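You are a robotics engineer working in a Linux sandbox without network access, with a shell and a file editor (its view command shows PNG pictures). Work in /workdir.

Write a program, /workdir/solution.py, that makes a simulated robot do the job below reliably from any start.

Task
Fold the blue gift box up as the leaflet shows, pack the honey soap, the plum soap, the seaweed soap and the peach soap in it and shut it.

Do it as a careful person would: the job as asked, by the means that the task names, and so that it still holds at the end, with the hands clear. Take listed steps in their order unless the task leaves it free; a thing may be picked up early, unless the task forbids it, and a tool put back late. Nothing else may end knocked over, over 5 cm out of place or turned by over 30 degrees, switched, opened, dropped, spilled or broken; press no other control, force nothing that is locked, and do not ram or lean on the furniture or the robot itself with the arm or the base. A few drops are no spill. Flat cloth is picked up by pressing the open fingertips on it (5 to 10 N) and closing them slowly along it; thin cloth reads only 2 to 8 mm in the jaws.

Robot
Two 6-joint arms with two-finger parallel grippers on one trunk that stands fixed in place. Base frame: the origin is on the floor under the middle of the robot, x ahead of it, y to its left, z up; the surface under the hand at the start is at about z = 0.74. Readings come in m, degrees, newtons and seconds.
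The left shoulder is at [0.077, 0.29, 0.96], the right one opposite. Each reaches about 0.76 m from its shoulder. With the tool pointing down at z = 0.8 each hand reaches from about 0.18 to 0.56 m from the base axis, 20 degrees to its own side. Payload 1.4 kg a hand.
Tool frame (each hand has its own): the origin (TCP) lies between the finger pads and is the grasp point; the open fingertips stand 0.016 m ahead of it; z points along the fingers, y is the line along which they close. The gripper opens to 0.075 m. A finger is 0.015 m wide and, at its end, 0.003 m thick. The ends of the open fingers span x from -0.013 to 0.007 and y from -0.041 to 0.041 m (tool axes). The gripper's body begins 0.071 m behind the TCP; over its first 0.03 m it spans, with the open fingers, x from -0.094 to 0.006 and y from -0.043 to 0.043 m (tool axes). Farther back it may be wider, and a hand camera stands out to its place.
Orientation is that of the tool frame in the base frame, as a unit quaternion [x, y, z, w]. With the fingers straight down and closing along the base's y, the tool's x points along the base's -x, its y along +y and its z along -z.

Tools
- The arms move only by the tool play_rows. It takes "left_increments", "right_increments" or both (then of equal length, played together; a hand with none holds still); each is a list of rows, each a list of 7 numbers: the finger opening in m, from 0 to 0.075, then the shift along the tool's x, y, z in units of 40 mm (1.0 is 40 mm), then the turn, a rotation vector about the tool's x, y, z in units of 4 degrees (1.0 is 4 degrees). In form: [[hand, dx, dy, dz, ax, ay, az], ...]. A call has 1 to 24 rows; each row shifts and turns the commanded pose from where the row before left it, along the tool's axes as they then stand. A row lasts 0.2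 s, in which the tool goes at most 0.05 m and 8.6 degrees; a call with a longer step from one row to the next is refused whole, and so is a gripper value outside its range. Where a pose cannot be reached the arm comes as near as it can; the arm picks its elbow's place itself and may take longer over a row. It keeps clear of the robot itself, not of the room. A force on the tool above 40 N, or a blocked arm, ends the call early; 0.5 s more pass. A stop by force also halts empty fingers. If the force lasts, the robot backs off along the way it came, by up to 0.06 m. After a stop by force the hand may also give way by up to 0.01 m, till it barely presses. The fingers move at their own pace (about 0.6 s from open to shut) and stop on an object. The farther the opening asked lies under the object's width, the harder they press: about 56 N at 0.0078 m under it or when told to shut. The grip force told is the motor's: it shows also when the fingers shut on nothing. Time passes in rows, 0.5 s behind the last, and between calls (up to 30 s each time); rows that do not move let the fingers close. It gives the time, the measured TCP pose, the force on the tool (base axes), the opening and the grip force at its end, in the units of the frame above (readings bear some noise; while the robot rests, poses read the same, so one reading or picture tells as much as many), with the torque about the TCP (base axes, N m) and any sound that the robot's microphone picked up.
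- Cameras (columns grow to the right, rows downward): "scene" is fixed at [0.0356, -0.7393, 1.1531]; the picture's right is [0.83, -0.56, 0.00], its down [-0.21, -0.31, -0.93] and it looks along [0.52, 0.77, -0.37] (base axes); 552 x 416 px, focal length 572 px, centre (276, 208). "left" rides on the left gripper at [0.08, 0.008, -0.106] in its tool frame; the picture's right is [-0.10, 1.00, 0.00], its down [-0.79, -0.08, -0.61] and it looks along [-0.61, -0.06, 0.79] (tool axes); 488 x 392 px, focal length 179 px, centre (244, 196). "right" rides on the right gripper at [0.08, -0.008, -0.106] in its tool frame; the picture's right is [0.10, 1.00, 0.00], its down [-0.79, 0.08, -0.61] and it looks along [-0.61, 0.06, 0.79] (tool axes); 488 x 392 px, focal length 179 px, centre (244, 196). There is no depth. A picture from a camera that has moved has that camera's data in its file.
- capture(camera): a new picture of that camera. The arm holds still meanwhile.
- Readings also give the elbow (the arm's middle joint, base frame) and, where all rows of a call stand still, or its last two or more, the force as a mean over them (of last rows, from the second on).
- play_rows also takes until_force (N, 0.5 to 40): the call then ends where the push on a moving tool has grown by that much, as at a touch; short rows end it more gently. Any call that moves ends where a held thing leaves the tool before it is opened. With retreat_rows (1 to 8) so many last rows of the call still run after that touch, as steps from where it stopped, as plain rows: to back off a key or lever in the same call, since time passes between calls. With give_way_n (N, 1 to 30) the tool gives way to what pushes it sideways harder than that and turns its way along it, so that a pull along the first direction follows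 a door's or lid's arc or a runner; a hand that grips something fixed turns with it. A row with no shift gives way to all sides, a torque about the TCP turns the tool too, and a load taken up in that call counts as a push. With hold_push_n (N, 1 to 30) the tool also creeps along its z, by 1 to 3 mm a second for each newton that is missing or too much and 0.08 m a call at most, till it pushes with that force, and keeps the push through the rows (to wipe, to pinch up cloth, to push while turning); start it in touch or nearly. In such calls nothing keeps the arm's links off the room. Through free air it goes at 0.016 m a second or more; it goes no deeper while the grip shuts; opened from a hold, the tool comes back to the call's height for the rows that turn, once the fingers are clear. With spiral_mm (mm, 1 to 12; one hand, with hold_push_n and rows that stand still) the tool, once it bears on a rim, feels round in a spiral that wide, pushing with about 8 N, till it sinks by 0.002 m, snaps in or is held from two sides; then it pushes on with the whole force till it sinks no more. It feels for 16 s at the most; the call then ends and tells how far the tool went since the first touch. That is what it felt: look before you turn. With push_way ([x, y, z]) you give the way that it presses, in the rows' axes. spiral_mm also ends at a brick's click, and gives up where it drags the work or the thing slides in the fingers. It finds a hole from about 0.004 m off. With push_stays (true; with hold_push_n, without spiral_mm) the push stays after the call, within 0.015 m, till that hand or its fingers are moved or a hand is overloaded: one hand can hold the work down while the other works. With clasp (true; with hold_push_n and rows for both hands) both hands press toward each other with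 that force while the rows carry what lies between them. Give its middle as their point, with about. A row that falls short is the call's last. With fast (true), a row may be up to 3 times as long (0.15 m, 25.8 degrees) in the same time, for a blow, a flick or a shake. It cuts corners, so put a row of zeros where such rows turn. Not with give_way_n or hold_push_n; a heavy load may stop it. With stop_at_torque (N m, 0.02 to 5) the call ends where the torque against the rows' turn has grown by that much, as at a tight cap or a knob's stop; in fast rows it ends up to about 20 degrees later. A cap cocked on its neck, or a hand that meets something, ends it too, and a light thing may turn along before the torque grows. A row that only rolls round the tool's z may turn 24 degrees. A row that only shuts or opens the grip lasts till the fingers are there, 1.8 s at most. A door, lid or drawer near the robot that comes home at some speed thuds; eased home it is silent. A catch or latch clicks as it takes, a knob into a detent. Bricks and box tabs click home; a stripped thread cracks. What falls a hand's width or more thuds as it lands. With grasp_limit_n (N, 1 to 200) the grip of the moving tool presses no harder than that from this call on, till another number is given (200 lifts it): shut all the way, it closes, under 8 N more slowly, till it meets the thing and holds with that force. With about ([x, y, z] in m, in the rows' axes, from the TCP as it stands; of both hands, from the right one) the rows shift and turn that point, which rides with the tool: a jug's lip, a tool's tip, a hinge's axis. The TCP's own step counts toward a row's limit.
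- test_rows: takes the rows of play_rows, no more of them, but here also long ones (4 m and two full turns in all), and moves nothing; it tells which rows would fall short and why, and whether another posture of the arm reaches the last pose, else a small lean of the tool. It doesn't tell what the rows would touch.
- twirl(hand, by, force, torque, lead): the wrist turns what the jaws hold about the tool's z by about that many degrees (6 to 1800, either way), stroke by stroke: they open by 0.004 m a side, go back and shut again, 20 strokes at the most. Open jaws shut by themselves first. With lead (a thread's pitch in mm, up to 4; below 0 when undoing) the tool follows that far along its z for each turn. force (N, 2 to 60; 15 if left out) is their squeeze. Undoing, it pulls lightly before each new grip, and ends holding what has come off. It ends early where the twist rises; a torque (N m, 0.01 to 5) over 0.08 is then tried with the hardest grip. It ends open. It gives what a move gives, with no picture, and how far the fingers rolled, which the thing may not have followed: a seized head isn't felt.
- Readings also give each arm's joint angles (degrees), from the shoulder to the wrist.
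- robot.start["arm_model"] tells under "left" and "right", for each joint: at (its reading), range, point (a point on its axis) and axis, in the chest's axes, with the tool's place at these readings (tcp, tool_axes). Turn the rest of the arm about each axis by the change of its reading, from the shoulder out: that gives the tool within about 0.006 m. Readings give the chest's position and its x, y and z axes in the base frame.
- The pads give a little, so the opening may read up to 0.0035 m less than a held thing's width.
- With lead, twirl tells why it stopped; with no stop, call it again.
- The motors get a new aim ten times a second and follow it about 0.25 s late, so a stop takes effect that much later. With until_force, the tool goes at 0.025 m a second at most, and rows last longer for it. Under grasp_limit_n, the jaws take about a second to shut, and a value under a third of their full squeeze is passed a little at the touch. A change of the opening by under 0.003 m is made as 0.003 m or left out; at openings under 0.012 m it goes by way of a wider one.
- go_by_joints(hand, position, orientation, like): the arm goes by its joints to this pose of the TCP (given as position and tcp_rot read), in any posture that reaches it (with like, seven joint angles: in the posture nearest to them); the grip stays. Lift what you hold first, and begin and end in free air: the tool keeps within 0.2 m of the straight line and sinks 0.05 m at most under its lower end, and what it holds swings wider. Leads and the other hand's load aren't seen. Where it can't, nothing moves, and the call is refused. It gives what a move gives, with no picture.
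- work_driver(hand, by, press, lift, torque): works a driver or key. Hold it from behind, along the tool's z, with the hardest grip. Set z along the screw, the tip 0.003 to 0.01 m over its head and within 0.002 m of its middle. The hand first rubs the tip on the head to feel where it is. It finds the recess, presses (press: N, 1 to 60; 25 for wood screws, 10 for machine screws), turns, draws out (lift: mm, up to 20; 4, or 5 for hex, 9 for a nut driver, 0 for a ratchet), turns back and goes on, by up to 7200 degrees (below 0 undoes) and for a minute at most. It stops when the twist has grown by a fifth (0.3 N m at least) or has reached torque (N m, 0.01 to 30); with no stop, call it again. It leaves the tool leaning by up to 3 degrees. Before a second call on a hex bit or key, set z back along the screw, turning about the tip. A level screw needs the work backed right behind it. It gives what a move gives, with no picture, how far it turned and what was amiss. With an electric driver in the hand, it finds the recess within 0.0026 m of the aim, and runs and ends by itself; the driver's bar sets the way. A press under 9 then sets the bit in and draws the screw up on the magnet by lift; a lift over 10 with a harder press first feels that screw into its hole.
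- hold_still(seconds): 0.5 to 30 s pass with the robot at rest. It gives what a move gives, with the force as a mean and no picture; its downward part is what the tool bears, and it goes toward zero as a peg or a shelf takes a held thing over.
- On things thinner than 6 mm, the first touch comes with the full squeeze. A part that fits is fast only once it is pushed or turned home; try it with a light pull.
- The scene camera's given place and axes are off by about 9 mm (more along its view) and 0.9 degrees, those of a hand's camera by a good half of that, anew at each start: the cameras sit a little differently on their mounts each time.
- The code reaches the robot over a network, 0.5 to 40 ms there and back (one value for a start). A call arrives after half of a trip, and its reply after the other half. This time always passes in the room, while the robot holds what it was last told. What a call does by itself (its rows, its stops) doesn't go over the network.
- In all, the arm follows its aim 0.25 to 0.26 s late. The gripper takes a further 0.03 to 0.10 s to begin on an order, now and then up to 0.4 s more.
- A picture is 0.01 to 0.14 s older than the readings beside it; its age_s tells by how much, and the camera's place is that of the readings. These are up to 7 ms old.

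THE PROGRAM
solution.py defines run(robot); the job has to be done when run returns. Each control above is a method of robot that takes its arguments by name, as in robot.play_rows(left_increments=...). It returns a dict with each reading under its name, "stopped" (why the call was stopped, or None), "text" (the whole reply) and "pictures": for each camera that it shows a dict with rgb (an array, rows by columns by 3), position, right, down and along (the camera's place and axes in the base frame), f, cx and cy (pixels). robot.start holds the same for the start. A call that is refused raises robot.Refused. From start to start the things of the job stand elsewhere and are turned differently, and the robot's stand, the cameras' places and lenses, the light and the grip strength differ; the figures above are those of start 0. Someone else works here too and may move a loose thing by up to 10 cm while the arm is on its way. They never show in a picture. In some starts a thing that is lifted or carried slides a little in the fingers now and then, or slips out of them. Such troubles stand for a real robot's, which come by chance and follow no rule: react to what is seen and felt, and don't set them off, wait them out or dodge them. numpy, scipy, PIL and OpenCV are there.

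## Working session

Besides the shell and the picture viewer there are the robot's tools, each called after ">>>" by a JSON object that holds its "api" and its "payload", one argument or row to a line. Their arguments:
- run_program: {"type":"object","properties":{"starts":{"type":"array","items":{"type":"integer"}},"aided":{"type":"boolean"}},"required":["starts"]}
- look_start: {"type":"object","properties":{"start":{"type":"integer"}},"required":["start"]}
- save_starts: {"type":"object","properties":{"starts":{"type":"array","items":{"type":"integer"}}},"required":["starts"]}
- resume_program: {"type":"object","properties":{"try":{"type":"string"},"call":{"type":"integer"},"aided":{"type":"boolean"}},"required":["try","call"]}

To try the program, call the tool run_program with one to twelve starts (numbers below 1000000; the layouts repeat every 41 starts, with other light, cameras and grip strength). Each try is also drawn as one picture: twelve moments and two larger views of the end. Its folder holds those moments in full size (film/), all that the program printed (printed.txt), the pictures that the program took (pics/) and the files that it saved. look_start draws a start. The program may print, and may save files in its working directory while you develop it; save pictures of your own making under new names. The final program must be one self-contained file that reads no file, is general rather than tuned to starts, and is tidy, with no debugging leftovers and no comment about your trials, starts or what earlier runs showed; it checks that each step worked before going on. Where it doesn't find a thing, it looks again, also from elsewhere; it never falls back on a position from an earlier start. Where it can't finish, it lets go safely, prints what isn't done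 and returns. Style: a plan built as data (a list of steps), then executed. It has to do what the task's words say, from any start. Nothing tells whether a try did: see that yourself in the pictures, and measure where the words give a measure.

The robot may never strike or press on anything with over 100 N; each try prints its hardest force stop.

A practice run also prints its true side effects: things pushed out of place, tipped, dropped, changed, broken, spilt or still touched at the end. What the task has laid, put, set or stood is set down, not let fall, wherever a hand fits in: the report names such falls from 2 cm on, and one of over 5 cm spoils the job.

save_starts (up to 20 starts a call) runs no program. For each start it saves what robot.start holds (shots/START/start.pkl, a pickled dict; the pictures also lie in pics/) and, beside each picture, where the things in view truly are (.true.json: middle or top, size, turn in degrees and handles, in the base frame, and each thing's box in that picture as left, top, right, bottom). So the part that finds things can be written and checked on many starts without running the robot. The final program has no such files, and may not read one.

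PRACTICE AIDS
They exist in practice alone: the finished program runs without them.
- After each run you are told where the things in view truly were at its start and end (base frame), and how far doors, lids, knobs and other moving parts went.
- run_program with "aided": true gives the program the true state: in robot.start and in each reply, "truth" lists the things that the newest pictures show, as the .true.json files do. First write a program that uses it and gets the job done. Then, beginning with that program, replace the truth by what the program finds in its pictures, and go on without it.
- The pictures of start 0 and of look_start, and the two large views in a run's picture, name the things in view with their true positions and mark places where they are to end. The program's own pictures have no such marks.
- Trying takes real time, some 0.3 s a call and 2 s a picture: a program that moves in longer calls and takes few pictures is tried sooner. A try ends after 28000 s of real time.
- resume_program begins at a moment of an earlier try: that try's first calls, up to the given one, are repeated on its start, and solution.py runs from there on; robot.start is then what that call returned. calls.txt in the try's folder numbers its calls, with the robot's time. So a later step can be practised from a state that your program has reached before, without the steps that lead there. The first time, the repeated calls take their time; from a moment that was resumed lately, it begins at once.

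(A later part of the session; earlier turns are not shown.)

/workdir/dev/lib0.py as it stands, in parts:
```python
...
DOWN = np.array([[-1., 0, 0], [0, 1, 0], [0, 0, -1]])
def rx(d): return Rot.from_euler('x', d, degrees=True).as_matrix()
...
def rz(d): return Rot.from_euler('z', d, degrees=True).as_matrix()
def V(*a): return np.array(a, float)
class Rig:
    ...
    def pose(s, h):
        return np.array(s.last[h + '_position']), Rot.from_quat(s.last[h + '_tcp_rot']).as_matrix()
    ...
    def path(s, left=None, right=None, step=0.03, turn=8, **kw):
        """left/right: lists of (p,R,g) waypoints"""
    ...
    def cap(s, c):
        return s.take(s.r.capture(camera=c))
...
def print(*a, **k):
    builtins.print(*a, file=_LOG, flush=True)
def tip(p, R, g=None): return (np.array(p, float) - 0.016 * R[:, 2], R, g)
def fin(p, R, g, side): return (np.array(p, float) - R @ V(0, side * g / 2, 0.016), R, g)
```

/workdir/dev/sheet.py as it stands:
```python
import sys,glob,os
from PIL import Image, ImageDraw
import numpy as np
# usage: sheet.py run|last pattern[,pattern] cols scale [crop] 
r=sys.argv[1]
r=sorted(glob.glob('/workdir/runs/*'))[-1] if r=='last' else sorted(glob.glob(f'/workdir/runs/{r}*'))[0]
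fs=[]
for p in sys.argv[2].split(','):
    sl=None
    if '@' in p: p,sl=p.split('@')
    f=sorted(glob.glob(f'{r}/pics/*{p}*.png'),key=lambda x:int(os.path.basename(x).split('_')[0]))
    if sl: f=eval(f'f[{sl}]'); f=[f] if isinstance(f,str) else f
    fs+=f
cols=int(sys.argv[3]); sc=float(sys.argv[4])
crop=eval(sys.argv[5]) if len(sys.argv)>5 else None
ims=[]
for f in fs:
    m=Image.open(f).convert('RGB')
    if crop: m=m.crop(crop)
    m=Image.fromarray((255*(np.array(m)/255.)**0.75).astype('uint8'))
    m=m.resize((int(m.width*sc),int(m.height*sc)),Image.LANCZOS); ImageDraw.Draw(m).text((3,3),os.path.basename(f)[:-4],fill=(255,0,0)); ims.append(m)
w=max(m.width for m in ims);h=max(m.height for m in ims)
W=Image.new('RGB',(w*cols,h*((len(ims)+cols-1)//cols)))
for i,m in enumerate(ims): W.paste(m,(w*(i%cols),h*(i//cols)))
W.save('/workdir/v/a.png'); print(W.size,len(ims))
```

>>> {"api": "run_program", "payload": {
  "starts": [1],
  "aided": true
}}

```text
start 1: the program ran to its end; ended at 58 s after 57 calls; force stops 0; side effects: gift box is still touched; picture: runs/011_start1/film.png
truly, at the start (base frame, m): blue gift box middle [0.444, 0.04, 0.75], turned -90.0 degrees; honey soap middle [0.33, 0.335, 0.758], turned -41.0 degrees; blue gift box inside top [0.448, 0.04, 0.751], turned -90.0 degrees; plum soap middle [0.526, -0.326, 0.758], turned 73.0 degrees; seaweed soap middle [0.388, 0.405, 0.758], turned 166.0 degrees; peach soap middle [0.44, -0.282, 0.758], turned 54.0 degrees; blue gift box left front ear middle [0.36, 0.158, 0.75], turned to -0.0 degrees (shut 90.0, open 0.0); blue gift box left wall top middle [0.444, 0.198, 0.75], turned to -0.0 degrees (shut 90.0, open 0.0); blue gift box left inner wall middle [0.444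, 0.23, 0.75], turned to -0.0 degrees (shut 90.0, open 0.0); blue gift box left outer wall middle [0.444, 0.166, 0.75], turned to 0.0 degrees (shut 90.0, open 0.0); blue gift box front wall middle [0.358, 0.04, 0.75], turned to 0.0 degrees (shut 90.0, open 0.0); blue gift box right front ear middle [0.36, -0.078, 0.75], turned to -0.0 degrees (shut 90.0, open 0.0); blue gift box left back ear middle [0.528, 0.158, 0.75], turned to 0.0 degrees (shut 90.0, open 0.0); blue gift box right outer wall middle [0.444, -0.086, 0.75], turned to 0.0 degrees (shut 90.0, open 0.0); blue gift box back wall middle [0.53, 0.04, 0.75], turned to -0.0 degrees (shut 90.0, open 0.0); blue gift box right wall top middle [0.444, -0.118, 0.75], turned to -0.0 degrees (shut 90.0, open 0.0)
truly, at the end (base frame, m): blue gift box middle [0.444, 0.04, 0.75], turned -90.0 degrees; honey soap middle [0.33, 0.335, 0.758], turned -41.0 degrees; blue gift box inside top [0.448, 0.04, 0.751], turned -90.0 degrees; plum soap middle [0.526, -0.326, 0.758], turned 73.0 degrees; seaweed soap middle [0.388, 0.405, 0.758], turned 166.0 degrees; peach soap middle [0.44, -0.282, 0.758], turned 54.0 degrees; blue gift box left outer wall middle [0.444, 0.166, 0.75], turned to 0.0 degrees (shut 90.0, open 0.0); blue gift box left wall top middle [0.444, 0.198, 0.75], turned to -0.0 degrees (shut 90.0, open 0.0); blue gift box left back ear middle [0.529, 0.158, 0.75], turned to 0.0 degrees (shut 90.0, open 0.0); blue gift box left front ear middle [0.36, 0.158, 0.75], turned to 0.0 degrees (shut 90.0, open 0.0); blue gift box left inner wall middle [0.445, 0.23, 0.75], turned to -0.0 degrees (shut 90.0, open 0.0); gift box work board middle [0.528, 0.04, 0.744], turned -90.0 degrees; blue gift box back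 wall middle [0.53, 0.04, 0.75], turned to 0.0 degrees (shut 90.0, open 0.0); blue gift box front wall middle [0.358, 0.04, 0.75], turned to 0.0 degrees (shut 90.0, open 0.0); blue gift box right inner wall middle [0.443, -0.15, 0.751], turned to 1.1 degrees (shut 90.0, open 0.0); blue gift box right wall top middle [0.444, -0.118, 0.75], turned to 1.0 degrees (shut 90.0, open 0.0)
truly, parts that move: blue gift box left front ear turns from 90 (shut) to 0 (open) degrees: -0 at the start, -0 to -0 on the way, 0 at the end; blue gift box left wall top turns from 90 (shut) to 0 (open) degrees: -0 at the start, -0 to -0 on the way, -0 at the end; blue gift box left inner wall turns from 90 (shut) to 0 (open) degrees: -0 at the start, -0 to -0 on the way, -0 at the end; blue gift box left outer wall turns from 90 (shut) to 0 (open) degrees: 0 at the start, 0 to 0 on the way, 0 at the end; blue gift box front wall turns from 90 (shut) to 0 (open) degrees: 0 at the start, 0 to 0 on the way, 0 at the end; blue gift box right front ear turns from 90 (shut) to 0 (open) degrees: -0 at the start, -0 to -0 on the way, 0 at the end; blue gift box left back ear turns from 90 (shut) to 0 (open) degrees: 0 at the start, 0 to 0 on the way, 0 at the end; blue gift box right outer wall turns from 90 (shut) to 0 (open) degrees: 0 at the start, 0 to 4.8 on the way, 0.1 at the end
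```

```bash
cd /workdir; d=$(ls -d runs/* | tail -1); cat $d/log.txt
```

```text
-6 0.012 3 tip [ 1.  2. -1.] [-0.  6. 22.] [-0.0, 0.7, 0.8] [0.444, 0.04, 0.75]
-6 0.022 3 tip [ 1.  2. -1.] [ 1.  6. 24.] [4.5, 7.6, 7.4] [0.444, 0.04, 0.75]
0 0.012 3 tip [-0.  3.  0.] [ 0.  9. 23.] [0.0, 1.1, 1.2] [0.444, 0.04, 0.75]
0 0.022 3 tip [1. 3. 0.] [ 1.  6. 23.] [4.8, 7.0, 6.7] [0.444, 0.04, 0.75]
5 0.012 3 tip [1. 3. 0.] [ 0. 10. 24.] [0.0, -0.0, -0.0] [0.444, 0.04, 0.75]
5 0.022 3 tip [2. 4. 0.] [-1. 17. 22.] [0.0, 0.0, 0.0] [0.444, 0.04, 0.75]
10 0.012 3 tip [3. 4. 1.] [-1.  9. 23.] [-0.0, 0.0, -0.0] [0.444, 0.04, 0.75]
10 0.022 3 tip [2. 4. 1.] [-1. 20. 21.] [0.0, 0.0, -0.0] [0.444, 0.04, 0.75]
15 [-2. 27. 19.] [0.1, 1.0, 1.1] [-5.1, -2.3, -0.4]
30 [-0. 38. 37.] [0.1, 1.0, 1.1] [-1.2, -0.5, -1.0]
45 [ 0. 56. 58.] [0.1, 1.0, 1.1] [4.6, 2.4, -1.2]
60 [ 3. 79. 74.] [0.1, 1.0, 1.1] [-4.3, -2.0, -1.7]
75 [  1. 101.  80.] [0.1, 1.0, 1.1] [-4.2, -3.0, -0.3]
[0.1, 1.0, 1.1]
```

```bash
cd /workdir; ls runs dev
cat > dev/e1.py <<'E'
def run(robot):
    g = Rig(robot)
    RL = rx(-25) @ DOWN
    x = 0.445; ye = -0.18
    K = ('right outer wall', 'right wall top', 'right inner wall')
    g.path(left=[tip((0.445, 0.115, 0.765), RL, 0.0)], right=[fin((x, ye - 0.015, 0.765), DOWN, 0.0, -1)])
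    g.path(left=[tip((0.445, 0.115, 0.722), RL, 0.0)], step=0.005)
    F = lambda y, z, t=-4: fin((x, ye + y - 0.003, z), rx(t) @ DOWN, 0.0, -1)
    g.path(right=[F(-0.015, 0.79), F(-0.015, 0.762)])
    g.path(right=[F(-0.015, 0.743)], step=0.005)
    g.path(right=[F(0.024, 0.744)], step=0.01)
    def rep(a):
        g.cap('right'); b = g.pose('right')
        print(a, np.round((b[0] + b[1] @ V(0, 0.003, 0.016) - V(x, ye, 0.749)) * 1000), [g.T[k]['now'] for k in K], g.last['right_ft_force'], g.T['box']['centre'])
    for y, z, t in ((0.024, 0.775, -4), (0.032, 0.795, 0), (0.045, 0.812, 5), (0.06, 0.825, 10), (0.08, 0.835, 15), (0.10, 0.835, 20), (0.125, 0.825, 25)):
        g.path(right=[F(y, z, t)], step=0.01); rep((y, z)); g.cap('scene')
    g.path(right=[F(-0.015, 0.85, 25)]); rep('rel'); g.cap('scene')
E
cat dev/lib0.py dev/e1.py > solution.py
```

```text
dev:
e1.py
kin.py
lib0.py
sheet.py

runs:
003_start1
004_start1
005_start1
006_start1
007_start1
008_start1
009_start1
010_start1
011_start1
```

>>> {"api": "run_program", "payload": {
  "starts": [1],
  "aided": true
}}

```text
start 1: the program ran to its end; ended at 19 s after 29 calls; force stops 0; side effects: gift box is still touched; picture: runs/012_start1/film.png
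truly, at the start (base frame, m): blue gift box middle [0.444, 0.04, 0.75], turned -90.0 degrees; honey soap middle [0.33, 0.335, 0.758], turned -41.0 degrees; blue gift box inside top [0.448, 0.04, 0.751], turned -90.0 degrees; plum soap middle [0.526, -0.326, 0.758], turned 73.0 degrees; seaweed soap middle [0.388, 0.405, 0.758], turned 166.0 degrees; peach soap middle [0.44, -0.282, 0.758], turned 54.0 degrees; blue gift box left front ear middle [0.36, 0.158, 0.75], turned to -0.0 degrees (shut 90.0, open 0.0); blue gift box left wall top middle [0.444, 0.198, 0.75], turned to -0.0 degrees (shut 90.0, open 0.0); blue gift box left inner wall middle [0.444, 0.23, 0.75], turned to -0.0 degrees (shut 90.0, open 0.0); blue gift box left outer wall middle [0.444, 0.166, 0.75], turned to 0.0 degrees (shut 90.0, open 0.0); blue gift box front wall middle [0.358, 0.04, 0.75], turned to 0.0 degrees (shut 90.0, open 0.0); blue gift box right front ear middle [0.36, -0.078, 0.75], turned to -0.0 degrees (shut 90.0, open 0.0); blue gift box left back ear middle [0.528, 0.158, 0.75], turned to 0.0 degrees (shut 90.0, open 0.0); blue gift box right outer wall middle [0.444, -0.086, 0.75], turned to 0.0 degrees (shut 90.0, open 0.0); blue gift box back wall middle [0.53, 0.04, 0.75], turned to -0.0 degrees (shut 90.0, open 0.0); blue gift box right wall top middle [0.444, -0.118, 0.75], turned to -0.0 degrees (shut 90.0, open 0.0)
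truly, at the end (base frame, m): blue gift box middle [0.444, 0.04, 0.75], turned -90.0 degrees; honey soap middle [0.33, 0.335, 0.758], turned -41.0 degrees; blue gift box inside top [0.448, 0.04, 0.751], turned -90.0 degrees; plum soap middle [0.526, -0.326, 0.758], turned 73.0 degrees; seaweed soap middle [0.388, 0.405, 0.758], turned 166.0 degrees; peach soap middle [0.44, -0.282, 0.758], turned 54.0 degrees; blue gift box left outer wall middle [0.444, 0.166, 0.75], turned to 0.0 degrees (shut 90.0, open 0.0); blue gift box left wall top middle [0.444, 0.198, 0.75], turned to -0.0 degrees (shut 90.0, open 0.0); blue gift box left back ear middle [0.528, 0.158, 0.75], turned to 0.0 degrees (shut 90.0, open 0.0); blue gift box left front ear middle [0.36, 0.158, 0.75], turned to 0.0 degrees (shut 90.0, open 0.0); blue gift box left inner wall middle [0.444, 0.23, 0.75], turned to -0.0 degrees (shut 90.0, open 0.0); blue gift box right inner wall middle [0.444, -0.15, 0.75], turned to -0.0 degrees (shut 90.0, open 0.0); gift box work board middle [0.528, 0.04, 0.744], turned -90.0 degrees; blue gift box back wall middle [0.53, 0.04, 0.75], turned to 0.0 degrees (shut 90.0, open 0.0); blue gift box front wall middle [0.358, 0.04, 0.75], turned to 0.0 degrees (shut 90.0, open 0.0); blue gift box right wall top middle [0.444, -0.118, 0.75], turned to 0.0 degrees (shut 90.0, open 0.0)
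truly, parts that move: blue gift box left front ear turns from 90 (shut) to 0 (open) degrees: -0 at the start, -0 to -0 on the way, 0 at the end; blue gift box left wall top turns from 90 (shut) to 0 (open) degrees: -0 at the start, -0 to -0 on the way, -0 at the end; blue gift box left inner wall turns from 90 (shut) to 0 (open) degrees: -0 at the start, -0 to -0 on the way, -0 at the end; blue gift box left outer wall turns from 90 (shut) to 0 (open) degrees: 0 at the start, 0 to 0 on the way, 0 at the end; blue gift box front wall turns from 90 (shut) to 0 (open) degrees: 0 at the start, 0 to 0 on the way, 0 at the end; blue gift box right front ear turns from 90 (shut) to 0 (open) degrees: -0 at the start, -0 to -0 on the way, -0 at the end; blue gift box left back ear turns from 90 (shut) to 0 (open) degrees: 0 at the start, 0 to 0 on the way, 0 at the end; blue gift box right outer wall turns from 90 (shut) to 0 (open) degrees: 0 at the start, 0 to 0 on the way, -0 at the end
```

```bash
cd /workdir; d=$(ls -d runs/* | tail -1); cat $d/log.txt; python3 dev/sheet.py last scene@1: 4 1.2 "(150,170,420,370)"
```

```text
(0.024, 0.775) [-2. 21. 22.] [-0.0, 0.0, -0.0] [0.8, -0.1, -1.0] [0.444, 0.04, 0.75]
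(0.032, 0.795) [-1. 31. 42.] [-0.0, 0.0, -0.0] [2.0, 0.7, -1.0] [0.444, 0.04, 0.75]
(0.045, 0.812) [ 1. 45. 61.] [-0.0, 0.0, -0.0] [-3.6, -0.7, 0.1] [0.444, 0.04, 0.75]
(0.06, 0.825) [-0. 59. 75.] [-0.0, 0.0, -0.0] [1.7, 0.6, -0.7] [0.444, 0.04, 0.75]
(0.08, 0.835) [-1. 76. 85.] [-0.0, 0.0, -0.0] [0.2, 0.1, -1.3] [0.444, 0.04, 0.75]
(0.1, 0.835) [ 1. 97. 87.] [-0.0, 0.0, -0.0] [6.2, 1.8, -0.3] [0.444, 0.04, 0.75]
(0.125, 0.825) [  1. 123.  82.] [-0.0, 0.0, -0.0] [-1.1, -0.7, 0.8] [0.444, 0.04, 0.75]
rel [ -2. -18.  97.] [-0.0, 0.0, -0.0] [0.2, 0.1, -0.4] [0.444, 0.04, 0.75]
(1296, 480) 8
```

View /workdir/v/a.png

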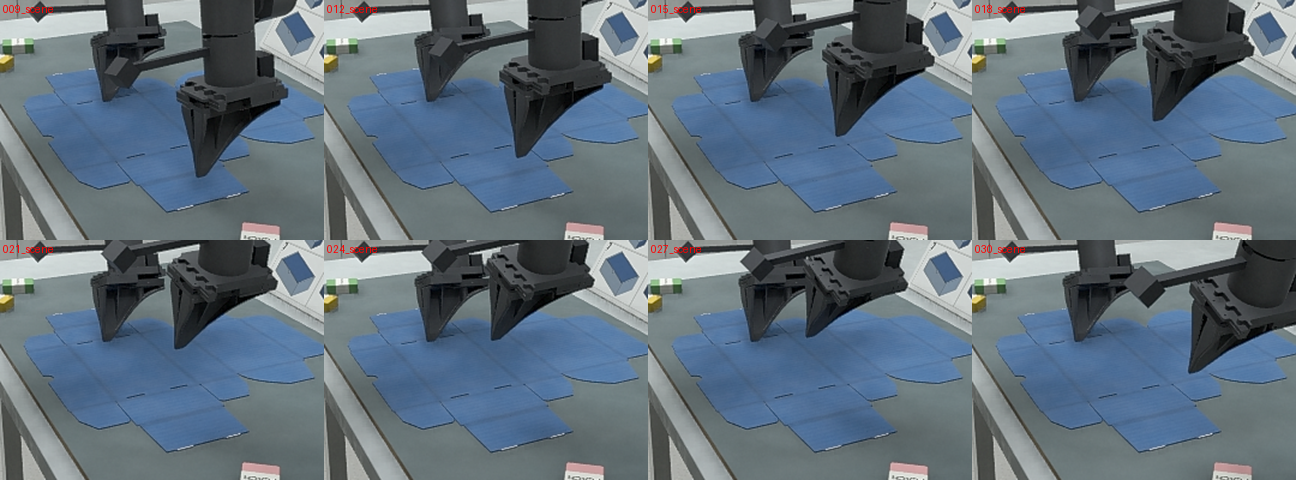

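```bash
cd /workdir; cat > dev/e1.py <<'E'
def run(robot):
    g = Rig(robot)
    RL = rx(-25) @ DOWN
    x = 0.445; ye = -0.18
    K = ('right outer wall', 'right wall top', 'right inner wall')
    C = V(0.007, 0, 0.016)
    def F(y, z, t):
        R = rx(t) @ rz(-90) @ DOWN
        return V(x, ye + y, z) - R @ C, R, 0.0
    def now():
        b = g.pose('right'); return np.round((b[0] + b[1] @ C - V(x, ye, 0.749)) * 1000, 1)
    g.path(left=[tip((0.445, 0.115, 0.765), RL, 0.0)], right=[(V(0.4, -0.22, 0.9), DOWN, 0), F(-0.02, 0.8, 0)])
    g.path(left=[tip((0.445, 0.115, 0.722), RL, 0.0)], step=0.005)
    def attempt(t, pre):
        g.path(right=[F(-0.015, 0.79, t), F(-0.015, 0.762, t)])
        g.path(right=[F(-0.015, 0.743, t)], step=0.005); a0 = now()
        g.path(right=[F(pre, 0.744, t)], step=0.01); a = now()
        g.path(right=[F(pre, 0.775, t)], step=0.01); g.cap('right'); b = now()
        print(t, pre, 'tip', a0, a, b, [g.T[k]['now'] for k in K], g.T['box']['centre'])
        return g.T[K[0]]['now'] + g.T[K[1]]['now'] > 6
    for t in (-2, -7, -14):
        for pre in (0.018, 0.024, 0.024, 0.032): attempt(t, pre)
    for i in range(5):
        if attempt(-7, 0.024): break
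    for y, z, t in ((0.032, 0.795, -3), (0.045, 0.812, 0), (0.06, 0.825, 5), (0.08, 0.835, 10), (0.10, 0.835, 15), (0.125, 0.825, 20)):
        g.path(right=[F(y, z, t)], step=0.01); g.cap('scene'); g.cap('right'); print((y, z), now(), [g.T[k]['now'] for k in K], g.last['right_ft_force'])
    g.path(right=[F(-0.015, 0.85, 20)]); g.cap('scene'); g.cap('right'); print([g.T[k]['now'] for k in K])
E
cat dev/lib0.py dev/e1.py > solution.py
```

```text
(no output)
```

>>> {"api": "run_program", "payload": {
  "starts": [1],
  "aided": true
}}

```text
start 1: the program ran to its end; ended at 104 s after 108 calls; force stops 0; side effects: gift box is still touched; picture: runs/013_start1/film.png
truly, at the start (base frame, m): blue gift box middle [0.444, 0.04, 0.75], turned -90.0 degrees; honey soap middle [0.33, 0.335, 0.758], turned -41.0 degrees; blue gift box inside top [0.448, 0.04, 0.751], turned -90.0 degrees; plum soap middle [0.526, -0.326, 0.758], turned 73.0 degrees; seaweed soap middle [0.388, 0.405, 0.758], turned 166.0 degrees; peach soap middle [0.44, -0.282, 0.758], turned 54.0 degrees; blue gift box left front ear middle [0.36, 0.158, 0.75], turned to -0.0 degrees (shut 90.0, open 0.0); blue gift box left wall top middle [0.444, 0.198, 0.75], turned to -0.0 degrees (shut 90.0, open 0.0); blue gift box left inner wall middle [0.444, 0.23, 0.75], turned to -0.0 degrees (shut 90.0, open 0.0); blue gift box left outer wall middle [0.444, 0.166, 0.75], turned to 0.0 degrees (shut 90.0, open 0.0); blue gift box front wall middle [0.358, 0.04, 0.75], turned to 0.0 degrees (shut 90.0, open 0.0); blue gift box right front ear middle [0.36, -0.078, 0.75], turned to -0.0 degrees (shut 90.0, open 0.0); blue gift box left back ear middle [0.528, 0.158,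 0.75], turned to 0.0 degrees (shut 90.0, open 0.0); blue gift box right outer wall middle [0.444, -0.086, 0.75], turned to 0.0 degrees (shut 90.0, open 0.0); blue gift box back wall middle [0.53, 0.04, 0.75], turned to -0.0 degrees (shut 90.0, open 0.0); blue gift box right wall top middle [0.444, -0.118, 0.75], turned to -0.0 degrees (shut 90.0, open 0.0)
truly, at the end (base frame, m): blue gift box middle [0.443, 0.04, 0.75], turned -91.0 degrees; honey soap middle [0.33, 0.335, 0.758], turned -41.0 degrees; blue gift box inside top [0.447, 0.04, 0.751], turned -91.0 degrees; plum soap middle [0.526, -0.326, 0.758], turned 73.0 degrees; seaweed soap middle [0.388, 0.405, 0.758], turned 166.0 degrees; peach soap middle [0.44, -0.282, 0.758], turned 54.0 degrees; blue gift box left outer wall middle [0.445, 0.166, 0.75], turned to 0.0 degrees (shut 90.0, open 0.0); blue gift box left wall top middle [0.446, 0.198, 0.75], turned to -0.0 degrees (shut 90.0, open 0.0); blue gift box left back ear middle [0.53, 0.156, 0.75], turned to 0.0 degrees (shut 90.0, open 0.0); blue gift box left front ear middle [0.361, 0.16, 0.75], turned to 0.0 degrees (shut 90.0, open 0.0); blue gift box left inner wall middle [0.447, 0.23, 0.75], turned to -0.0 degrees (shut 90.0, open 0.0); blue gift box right inner wall middle [0.439, -0.15, 0.75], turned to 0.2 degrees (shut 90.0, open 0.0); gift box work board middle [0.528, 0.04, 0.744], turned -90.0 degrees; blue gift box back wall middle [0.529, 0.038, 0.75], turned to 0.0 degrees (shut 90.0, open 0.0); blue gift box front wall middle [0.357, 0.042, 0.75], turned to 0.0 degrees (shut 90.0, open 0.0); blue gift box right wall top middle [0.44, -0.118, 0.75], turned to 0.1 degrees (shut 90.0, open 0.0)
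truly, parts that move: blue gift box left front ear turns from 90 (shut) to 0 (open) degrees: -0 at the start, -0 to -0 on the way, 0 at the end; blue gift box left wall top turns from 90 (shut) to 0 (open) degrees: -0 at the start, -0 to -0 on the way, -0 at the end; blue gift box left inner wall turns from 90 (shut) to 0 (open) degrees: -0 at the start, -0 to -0 on the way, -0 at the end; blue gift box left outer wall turns from 90 (shut) to 0 (open) degrees: 0 at the start, 0 to 0 on the way, 0 at the end; blue gift box front wall turns from 90 (shut) to 0 (open) degrees: 0 at the start, 0 to 0 on the way, 0 at the end; blue gift box right front ear turns from 90 (shut) to 0 (open) degrees: -0 at the start, -0 to -0 on the way, 0 at the end; blue gift box left back ear turns from 90 (shut) to 0 (open) degrees: 0 at the start, 0 to 0 on the way, 0 at the end; blue gift box right outer wall turns from 90 (shut) to 0 (open) degrees: 0 at the start, 0 to 5 on the way, -0 at the end
```

```bash
cd /workdir; d=$(ls -d runs/* | tail -1); cat $d/log.txt; python3 dev/sheet.py last scene@1: 4 1.2 "(150,170,420,370)"
```

```text
-2 0.018 tip [  2.4 -15.3  -0.9] [ 2.4  2.4 -1.2] [-1.6 13.9 21.6] [-0.0, 0.8, 0.9] [0.444, 0.04, 0.75]
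-2 0.024 tip [  2.  -16.5  -0.8] [ 2.   2.4 -1.1] [ 1.9  5.1 20.5] [3.9, 6.9, 6.6] [0.444, 0.04, 0.75]
-2 0.024 tip [  0.1 -16.2  -0.9] [-0.6  2.5 -0.8] [-2.  20.2 21.8] [0.0, 0.4, 0.6] [0.444, 0.04, 0.75]
-2 0.032 tip [  1.2 -16.5  -0.8] [ 1.5  3.1 -1. ] [-1.8 25.7 20. ] [-0.0, 0.1, 0.2] [0.444, 0.04, 0.75]
-7 0.018 tip [  0.5 -14.4  -1.3] [ 0.8  2.1 -1.5] [-1.4 15.  22.4] [-0.0, 0.3, 0.5] [0.444, 0.04, 0.75]
-7 0.024 tip [  1.9 -14.2  -1.5] [ 1.6  2.2 -1.4] [-1.9 16.9 21.1] [0.0, -0.1, 0.1] [0.444, 0.04, 0.75]
-7 0.024 tip [  3.  -16.   -1.7] [ 3.1  2.5 -1.4] [-0.  21.1 22. ] [0.1, -0.0, -0.1] [0.444, 0.04, 0.75]
-7 0.032 tip [  2.1 -15.1  -1.5] [ 1.1  2.7 -1.6] [-3.3 27.8 21.2] [0.1, -0.2, -0.1] [0.444, 0.04, 0.75]
-14 0.018 tip [  1.2 -11.4  -1.8] [ 0.4  1.3 -2. ] [ 0.6  4.1 22.5] [5.0, 6.3, 6.1] [0.444, 0.04, 0.75]
-14 0.024 tip [  1.8 -15.9  -2.1] [ 0.9  1.4 -2. ] [ 0.8  4.6 21.2] [3.3, 7.6, 7.5] [0.444, 0.04, 0.75]
-14 0.024 tip [  1.9 -15.8  -2.1] [ 0.5  1.7 -2.2] [-0.1  4.9 22.1] [3.4, 7.9, 7.7] [0.444, 0.04, 0.75]
-14 0.032 tip [  1.4 -16.3  -2. ] [-0.6  1.9 -2.1] [-1.7  6.4 21.8] [-0.0, 11.3, 11.3] [0.443, 0.04, 0.75]
-7 0.024 tip [  1.9 -17.1  -1.2] [ 1.9  2.5 -1.5] [-1.  20.4 22.2] [-0.0, 0.2, 0.3] [0.443, 0.04, 0.75]
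-7 0.024 tip [  1.5 -15.4  -1.8] [ 2.2  2.4 -1.6] [ 0.  17.6 21.3] [0.1, 0.2, 0.3] [0.443, 0.04, 0.75]
-7 0.024 tip [  2.4 -16.1  -1.6] [ 2.8  2.3 -1.7] [-1.  17.  21.1] [-0.0, 0.2, 0.3] [0.443, 0.04, 0.75]
-7 0.024 tip [  2.7 -15.4  -1.7] [ 1.9  2.2 -1.4] [-1.6 14.3 21. ] [-0.0, 0.3, 0.5] [0.443, 0.04, 0.75]
-7 0.024 tip [  1.7 -16.7  -1.5] [ 2.1  2.2 -1.6] [-1.4 16.8 20.5] [-0.0, 0.1, 0.2] [0.443, 0.04, 0.75]
(0.032, 0.795) [-1.5 32.3 40.3] [-0.0, 0.1, 0.2] [-0.4, -0.4, -0.9]
(0.045, 0.812) [-0.6 44.1 58.7] [-0.0, 0.1, 0.2] [3.5, 0.3, -1.9]
(0.06, 0.825) [-0.6 58.4 74.3] [-0.0, 0.1, 0.2] [-2.8, -0.9, -0.6]
(0.08, 0.835) [-1.9 77.3 83.3] [-0.0, 0.1, 0.2] [-0.9, -0.8, -0.2]
(0.1, 0.835) [ 1.1 98.5 88.1] [-0.0, 0.1, 0.2] [1.9, -0.4, 0.5]
(0.125, 0.825) [  1.  124.3  78.4] [-0.0, 0.1, 0.2] [1.0, -0.7, 3.4]
[-0.0, 0.1, 0.2]
(1296, 480) 7
```

View /workdir/v/a.png

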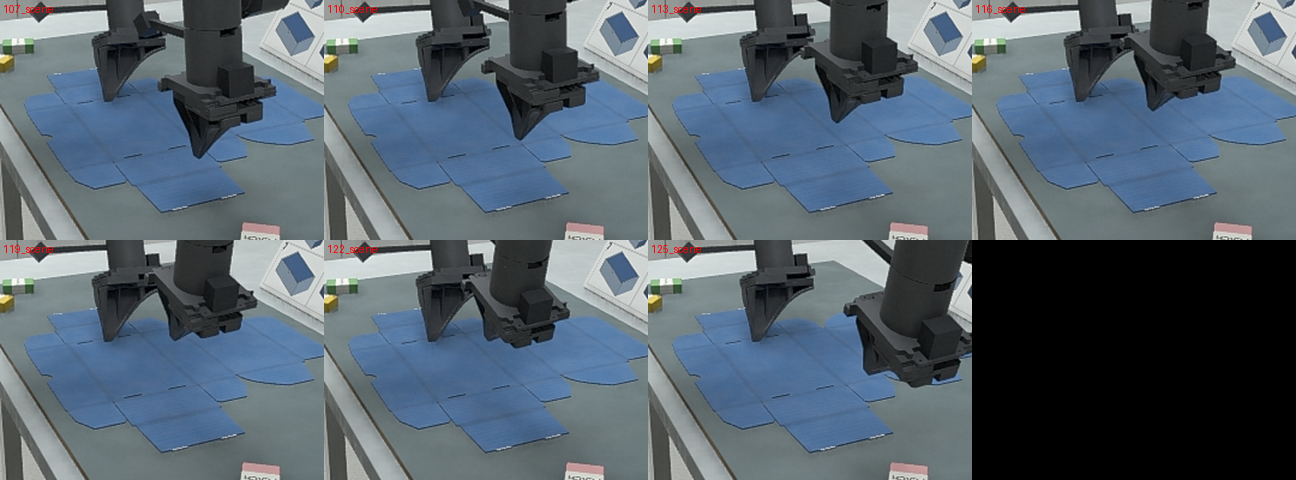

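```bash
cd /workdir
python3 - <<'E'
s=open('dev/e1.py').read()
s=s.replace("for t in (-2, -7, -14):\n        for pre in (0.018, 0.024, 0.024, 0.032): attempt(t, pre)","for t in (-19, -25, -32):\n        for pre in (0.014, 0.02, 0.026): attempt(t, pre)")
s=s.replace("attempt(-7, 0.024)","attempt(-18, 0.02)")
s=s.replace("((0.032, 0.795, -3), (0.045, 0.812, 0), (0.06, 0.825, 5), (0.08, 0.835, 10), (0.10, 0.835, 15), (0.125, 0.825, 20))","((0.028, 0.795, -15), (0.04, 0.812, -10), (0.055, 0.825, -5), (0.075, 0.835, 0), (0.095, 0.835, 5), (0.12, 0.825, 10))")
open('dev/e1.py','w').write(s)
E
cat dev/lib0.py dev/e1.py > solution.py
```

```text
(no output)
```

>>> {"api": "run_program", "payload": {
  "starts": [1],
  "aided": true
}}

```text
start 1: the program ran to its end; ended at 87 s after 93 calls; force stops 0; side effects: gift box is still touched; picture: runs/014_start1/film.png
truly, at the start (base frame, m): blue gift box middle [0.444, 0.04, 0.75], turned -90.0 degrees; honey soap middle [0.33, 0.335, 0.758], turned -41.0 degrees; blue gift box inside top [0.448, 0.04, 0.751], turned -90.0 degrees; plum soap middle [0.526, -0.326, 0.758], turned 73.0 degrees; seaweed soap middle [0.388, 0.405, 0.758], turned 166.0 degrees; peach soap middle [0.44, -0.282, 0.758], turned 54.0 degrees; blue gift box left front ear middle [0.36, 0.158, 0.75], turned to -0.0 degrees (shut 90.0, open 0.0); blue gift box left wall top middle [0.444, 0.198, 0.75], turned to -0.0 degrees (shut 90.0, open 0.0); blue gift box left inner wall middle [0.444, 0.23, 0.75], turned to -0.0 degrees (shut 90.0, open 0.0); blue gift box left outer wall middle [0.444, 0.166, 0.75], turned to 0.0 degrees (shut 90.0, open 0.0); blue gift box front wall middle [0.358, 0.04, 0.75], turned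 to 0.0 degrees (shut 90.0, open 0.0); blue gift box right front ear middle [0.36, -0.078, 0.75], turned to -0.0 degrees (shut 90.0, open 0.0); blue gift box left back ear middle [0.528, 0.158, 0.75], turned to 0.0 degrees (shut 90.0, open 0.0); blue gift box right outer wall middle [0.444, -0.086, 0.75], turned to 0.0 degrees (shut 90.0, open 0.0); blue gift box back wall middle [0.53, 0.04, 0.75], turned to -0.0 degrees (shut 90.0, open 0.0); blue gift box right wall top middle [0.444, -0.118, 0.75], turned to -0.0 degrees (shut 90.0, open 0.0)
truly, at the end (base frame, m): blue gift box middle [0.444, 0.039, 0.75], turned -90.0 degrees; honey soap middle [0.33, 0.335, 0.758], turned -41.0 degrees; blue gift box inside top [0.448, 0.039, 0.751], turned -90.0 degrees; plum soap middle [0.526, -0.326, 0.758], turned 73.0 degrees; seaweed soap middle [0.388, 0.405, 0.758], turned 166.0 degrees; peach soap middle [0.44, -0.282, 0.758], turned 54.0 degrees; blue gift box left outer wall middle [0.445, 0.165, 0.75], turned to 0.0 degrees (shut 90.0, open 0.0); blue gift box left wall top middle [0.445, 0.198, 0.75], turned to -0.0 degrees (shut 90.0, open 0.0); blue gift box left back ear middle [0.529, 0.157, 0.75], turned to 0.0 degrees (shut 90.0, open 0.0); blue gift box left front ear middle [0.36, 0.158, 0.75], turned to 0.0 degrees (shut 90.0, open 0.0); blue gift box left inner wall middle [0.445, 0.229, 0.75], turned to -0.0 degrees (shut 90.0, open 0.0); gift box work board middle [0.528, 0.04, 0.744], turned -90.0 degrees; blue gift box right inner wall middle [0.444, -0.151, 0.75], turned to 0.0 degrees (shut 90.0, open 0.0); blue gift box back wall middle [0.53, 0.039, 0.75], turned to 0.0 degrees (shut 90.0, open 0.0); blue gift box front wall middle [0.359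, 0.04, 0.75], turned to 0.0 degrees (shut 90.0, open 0.0); blue gift box right wall top middle [0.444, -0.119, 0.75], turned to -0.0 degrees (shut 90.0, open 0.0)
truly, parts that move: blue gift box left front ear turns from 90 (shut) to 0 (open) degrees: -0 at the start, -0 to -0 on the way, 0 at the end; blue gift box left wall top turns from 90 (shut) to 0 (open) degrees: -0 at the start, -0 to -0 on the way, -0 at the end; blue gift box left inner wall turns from 90 (shut) to 0 (open) degrees: -0 at the start, -0 to -0 on the way, -0 at the end; blue gift box left outer wall turns from 90 (shut) to 0 (open) degrees: 0 at the start, 0 to 0 on the way, 0 at the end; blue gift box front wall turns from 90 (shut) to 0 (open) degrees: 0 at the start, 0 to 0 on the way, 0 at the end; blue gift box right front ear turns from 90 (shut) to 0 (open) degrees: -0 at the start, -0 to -0 on the way, 0 at the end; blue gift box left back ear turns from 90 (shut) to 0 (open) degrees: 0 at the start, 0 to 0 on the way, 0 at the end; blue gift box right outer wall turns from 90 (shut) to 0 (open) degrees: 0 at the start, 0 to 6.4 on the way, 0 at the end
```

```bash
cd /workdir; d=$(ls -d runs/* | tail -1); cat $d/log.txt; python3 dev/sheet.py last scene@1: 4 1.2 "(150,170,420,370)"
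```

```text
-19 0.014 tip [ -0.1 -16.3  -2.2] [-1.3  0.5 -2.3] [-1.9  2.6 22.2] [6.4, 4.7, 4.5] [0.444, 0.04, 0.75]
-19 0.02 tip [  2.  -15.7  -2.1] [ 0.3  0.5 -2.2] [ 0.   3.8 23. ] [4.3, 7.8, 7.6] [0.444, 0.04, 0.75]
-19 0.026 tip [ -0.6 -16.2  -2.1] [-2.4  1.  -1.9] [-2.6  4.8 23.1] [2.9, 8.9, 8.8] [0.444, 0.04, 0.75]
-25 0.014 tip [  0.3 -13.9  -1.5] [-0.8 -1.  -2.2] [-1.   6.2 21. ] [-0.0, 0.5, 0.6] [0.444, 0.04, 0.75]
-25 0.02 tip [  0.5 -15.8  -1.8] [-1.7 -0.8 -2.2] [-1.9  2.8 23.5] [5.6, 7.0, 6.8] [0.444, 0.04, 0.75]
-25 0.026 tip [  1.8 -15.7  -0.9] [-0.6  0.5 -1.7] [-1.   3.8 24.3] [2.5, 10.0, 9.8] [0.444, 0.04, 0.75]
   NOTE right hand out of reach, approached as far as the arm can: row 3 (row 3: joint 6 at its end (1 is at the shoulder); short by 0.011 m and 0.0 degrees)
STOPPED None
   NOTE right hand out of reach, approached as far as the arm can: row 3 (row 3: joint 6 at its end (1 is at the shoulder); short by 0.011 m and 1.0 degrees)
STOPPED None
-32 0.014 tip [  1.3 -15.8  -2.5] [ 0.3 -4.6 -2.3] [ 0.3 -2.2  4.5] [1.8, 1.2, 1.1] [0.444, 0.04, 0.75]
   NOTE right hand out of reach, approached as far as the arm can: row 3 (row 3: joint 6 at its end (1 is at the shoulder); short by 0.008 m and 0.0 degrees)
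STOPPED None
   NOTE right hand out of reach, approached as far as the arm can: row 2 (row 2: joint 6 at its end (1 is at the shoulder); short by 0.01 m and 1.0 degrees)
STOPPED None
-32 0.02 tip [ 3.2 -4.1 -0.8] [ 1.8 10.5 -0.4] [ 1.5 13.5  5.2] [0.0, -0.0, 0.0] [0.444, 0.04, 0.75]
   NOTE right hand out of reach, approached as far as the arm can: row 3 (row 3: joint 6 at its end (1 is at the shoulder); short by 0.006 m and 0.0 degrees)
STOPPED None
   NOTE right hand out of reach, approached as far as the arm can: row 2 (row 2: joint 6 at its end (1 is at the shoulder); short by 0.011 m and 0.0 degrees)
STOPPED None
-32 0.026 tip [ 2.  -9.2 -2.1] [ 2.1 -2.6 -1.5] [ 1.6 -2.1  0.7] [0.6, 0.6, 0.6] [0.444, 0.04, 0.75]
-18 0.02 tip [ 0.2 -1.3 -1.6] [-3.2 25.5  0.4] [-2.4 30.6 24.2] [-0.0, -0.0, 0.0] [0.444, 0.04, 0.75]
-18 0.02 tip [ 0.9 -1.2 -1.6] [-5.5 29.   0.2] [-2.  31.6 25.6] [0.0, -0.0, 0.0] [0.444, 0.04, 0.75]
-18 0.02 tip [ 0.4 -1.1 -1.8] [-3.9 29.5  0.5] [-2.7 31.  25.3] [0.0, -0.0, 0.0] [0.444, 0.039, 0.75]
-18 0.02 tip [ 1.4 -0.9 -0.3] [-0.2 32.9  0.5] [-2.1 30.9 25.5] [0.0, -0.0, 0.0] [0.444, 0.039, 0.75]
-18 0.02 tip [ 1.2 -0.8 -0.1] [-0.6 31.   0.4] [-1.6 30.4 24.5] [0.0, -0.0, 0.0] [0.444, 0.039, 0.75]
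(0.028, 0.795) [-1.1 38.8 43.5] [0.0, -0.0, 0.0] [2.9, 1.4, -1.9]
(0.04, 0.812) [-1.5 52.4 62.5] [0.0, -0.0, 0.0] [4.1, 2.0, -1.7]
(0.055, 0.825) [-1.7 65.7 76.4] [0.0, -0.0, 0.0] [5.2, 3.1, -0.4]
(0.075, 0.835) [-4.4 83.7 85.5] [0.0, -0.0, 0.0] [-1.3, 0.8, -0.1]
(0.095, 0.835) [ -1.6 104.1  91.5] [0.0, -0.0, 0.0] [-1.0, -1.7, 0.0]
(0.12, 0.825) [ -1.1 129.8  83.9] [0.0, -0.0, 0.0] [6.1, 1.5, 0.2]
[0.0, -0.0, 0.0]
(1296, 480) 7
```

View /workdir/v/a.png

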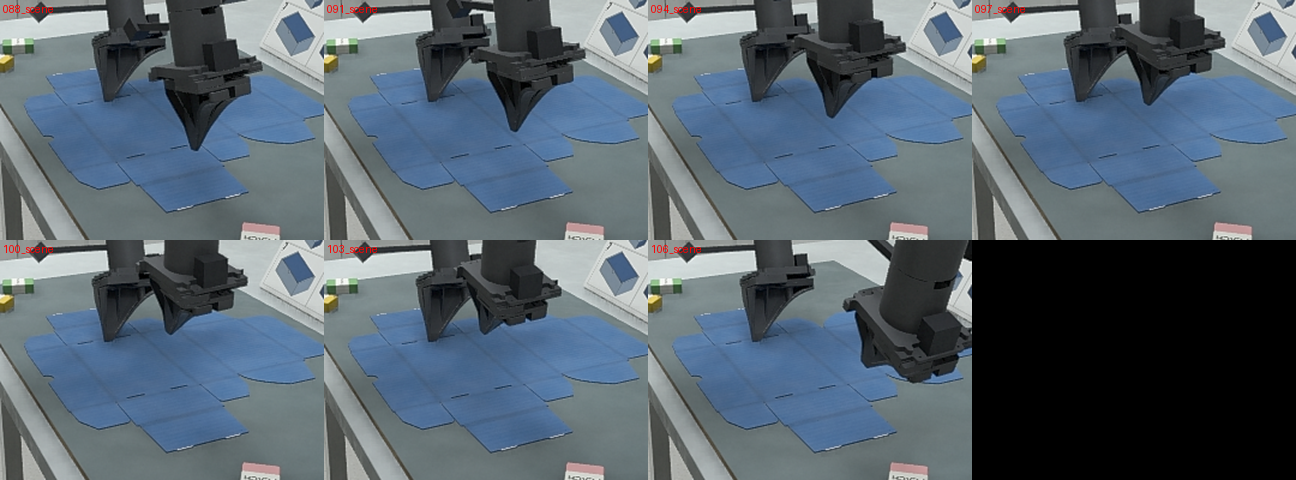

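```bash
cd /workdir
python3 - <<'E'
s=open('dev/e1.py').read()
s=s.replace("    for t in (-19, -25, -32):\n        for pre in (0.014, 0.02, 0.026): attempt(t, pre)\n","")
open('dev/e1.py','w').write(s)
E
cat dev/lib0.py dev/e1.py > solution.py
```

```text
(no output)
```

>>> {"api": "run_program", "payload": {
  "starts": [1],
  "aided": true
}}

```text
start 1: the program ran to its end; ended at 21 s after 28 calls; force stops 0; side effects: gift box is still touched; picture: runs/015_start1/film.png
truly, at the start (base frame, m): blue gift box middle [0.444, 0.04, 0.75], turned -90.0 degrees; honey soap middle [0.33, 0.335, 0.758], turned -41.0 degrees; blue gift box inside top [0.448, 0.04, 0.751], turned -90.0 degrees; plum soap middle [0.526, -0.326, 0.758], turned 73.0 degrees; seaweed soap middle [0.388, 0.405, 0.758], turned 166.0 degrees; peach soap middle [0.44, -0.282, 0.758], turned 54.0 degrees; blue gift box left front ear middle [0.36, 0.158, 0.75], turned to -0.0 degrees (shut 90.0, open 0.0); blue gift box left wall top middle [0.444, 0.198, 0.75], turned to -0.0 degrees (shut 90.0, open 0.0); blue gift box left inner wall middle [0.444, 0.23, 0.75], turned to -0.0 degrees (shut 90.0, open 0.0); blue gift box left outer wall middle [0.444, 0.166, 0.75], turned to 0.0 degrees (shut 90.0, open 0.0); blue gift box front wall middle [0.358, 0.04, 0.75], turned to 0.0 degrees (shut 90.0, open 0.0); blue gift box right front ear middle [0.36, -0.078, 0.75], turned to -0.0 degrees (shut 90.0, open 0.0); blue gift box left back ear middle [0.528, 0.158, 0.75], turned to 0.0 degrees (shut 90.0, open 0.0); blue gift box right outer wall middle [0.444, -0.086, 0.75], turned to 0.0 degrees (shut 90.0, open 0.0); blue gift box back wall middle [0.53, 0.04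, 0.75], turned to -0.0 degrees (shut 90.0, open 0.0); blue gift box right wall top middle [0.444, -0.118, 0.75], turned to -0.0 degrees (shut 90.0, open 0.0)
truly, at the end (base frame, m): blue gift box middle [0.444, 0.04, 0.75], turned -90.0 degrees; honey soap middle [0.33, 0.335, 0.758], turned -41.0 degrees; blue gift box inside top [0.448, 0.04, 0.751], turned -90.0 degrees; plum soap middle [0.526, -0.326, 0.758], turned 73.0 degrees; seaweed soap middle [0.388, 0.405, 0.758], turned 166.0 degrees; peach soap middle [0.488, -0.228, 0.758], turned 51.0 degrees; blue gift box left outer wall middle [0.444, 0.166, 0.75], turned to 0.0 degrees (shut 90.0, open 0.0); blue gift box left wall top middle [0.444, 0.198, 0.75], turned to -0.0 degrees (shut 90.0, open 0.0); blue gift box left back ear middle [0.528, 0.158, 0.75], turned to 0.0 degrees (shut 90.0, open 0.0); blue gift box left front ear middle [0.36, 0.158, 0.75], turned to 0.0 degrees (shut 90.0, open 0.0); blue gift box left inner wall middle [0.444, 0.23, 0.75], turned to -0.0 degrees (shut 90.0, open 0.0); gift box work board middle [0.528, 0.04, 0.744], turned -90.0 degrees; blue gift box back wall middle [0.53, 0.04, 0.75], turned to 0.0 degrees (shut 90.0, open 0.0); blue gift box right inner wall middle [0.444, -0.15, 0.75], turned to -0.2 degrees (shut 90.0, open 0.0); blue gift box front wall middle [0.358, 0.04, 0.75], turned to 0.0 degrees (shut 90.0, open 0.0); blue gift box right wall top middle [0.444, -0.118, 0.75], turned to -0.3 degrees (shut 90.0, open 0.0)
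truly, parts that move: blue gift box left front ear turns from 90 (shut) to 0 (open) degrees: -0 at the start, -0 to -0 on the way, 0 at the end; blue gift box left wall top turns from 90 (shut) to 0 (open) degrees: -0 at the start, -0 to -0 on the way, -0 at the end; blue gift box left inner wall turns from 90 (shut) to 0 (open) degrees: -0 at the start, -0 to -0 on the way, -0 at the end; blue gift box left outer wall turns from 90 (shut) to 0 (open) degrees: 0 at the start, 0 to 0 on the way, 0 at the end; blue gift box front wall turns from 90 (shut) to 0 (open) degrees: 0 at the start, 0 to 0 on the way, 0 at the end; blue gift box right front ear turns from 90 (shut) to 0 (open) degrees: -0 at the start, -0 to -0 on the way, -0 at the end; blue gift box left back ear turns from 90 (shut) to 0 (open) degrees: 0 at the start, 0 to 0 on the way, 0 at the end; blue gift box right outer wall turns from 90 (shut) to 0 (open) degrees: 0 at the start, 0 to 4.3 on the way, 0.2 at the end
```

```bash
cd /workdir; d=$(ls -d runs/* | tail -1); cat $d/log.txt; python3 dev/sheet.py last scene@1: 4 1.2 "(150,170,420,370)"
```

```text
-18 0.02 tip [  0.9 -15.6  -2.1] [-0.8  1.1 -2.3] [-0.7  3.8 22.6] [4.3, 7.1, 6.8] [0.444, 0.04, 0.75]
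(0.028, 0.795) [-1.3 26.6 41.2] [0.2, -0.3, -0.2] [0.0, -0.2, -1.1]
(0.04, 0.812) [-0.3 40.5 59.3] [0.2, -0.3, -0.2] [-1.6, 0.0, -0.6]
(0.055, 0.825) [ 0.1 54.1 74.2] [0.2, -0.3, -0.2] [2.9, 1.5, -0.8]
(0.075, 0.835) [-2.1 72.  83. ] [0.2, -0.3, -0.2] [0.4, 0.3, -1.4]
(0.095, 0.835) [-0.  93.6 87.2] [0.2, -0.3, -0.2] [4.9, 1.2, -0.2]
(0.12, 0.825) [  0.4 117.7  78.7] [0.2, -0.3, -0.2] [5.9, 2.3, -0.2]
[0.2, -0.3, -0.2]
(1296, 480) 7
```

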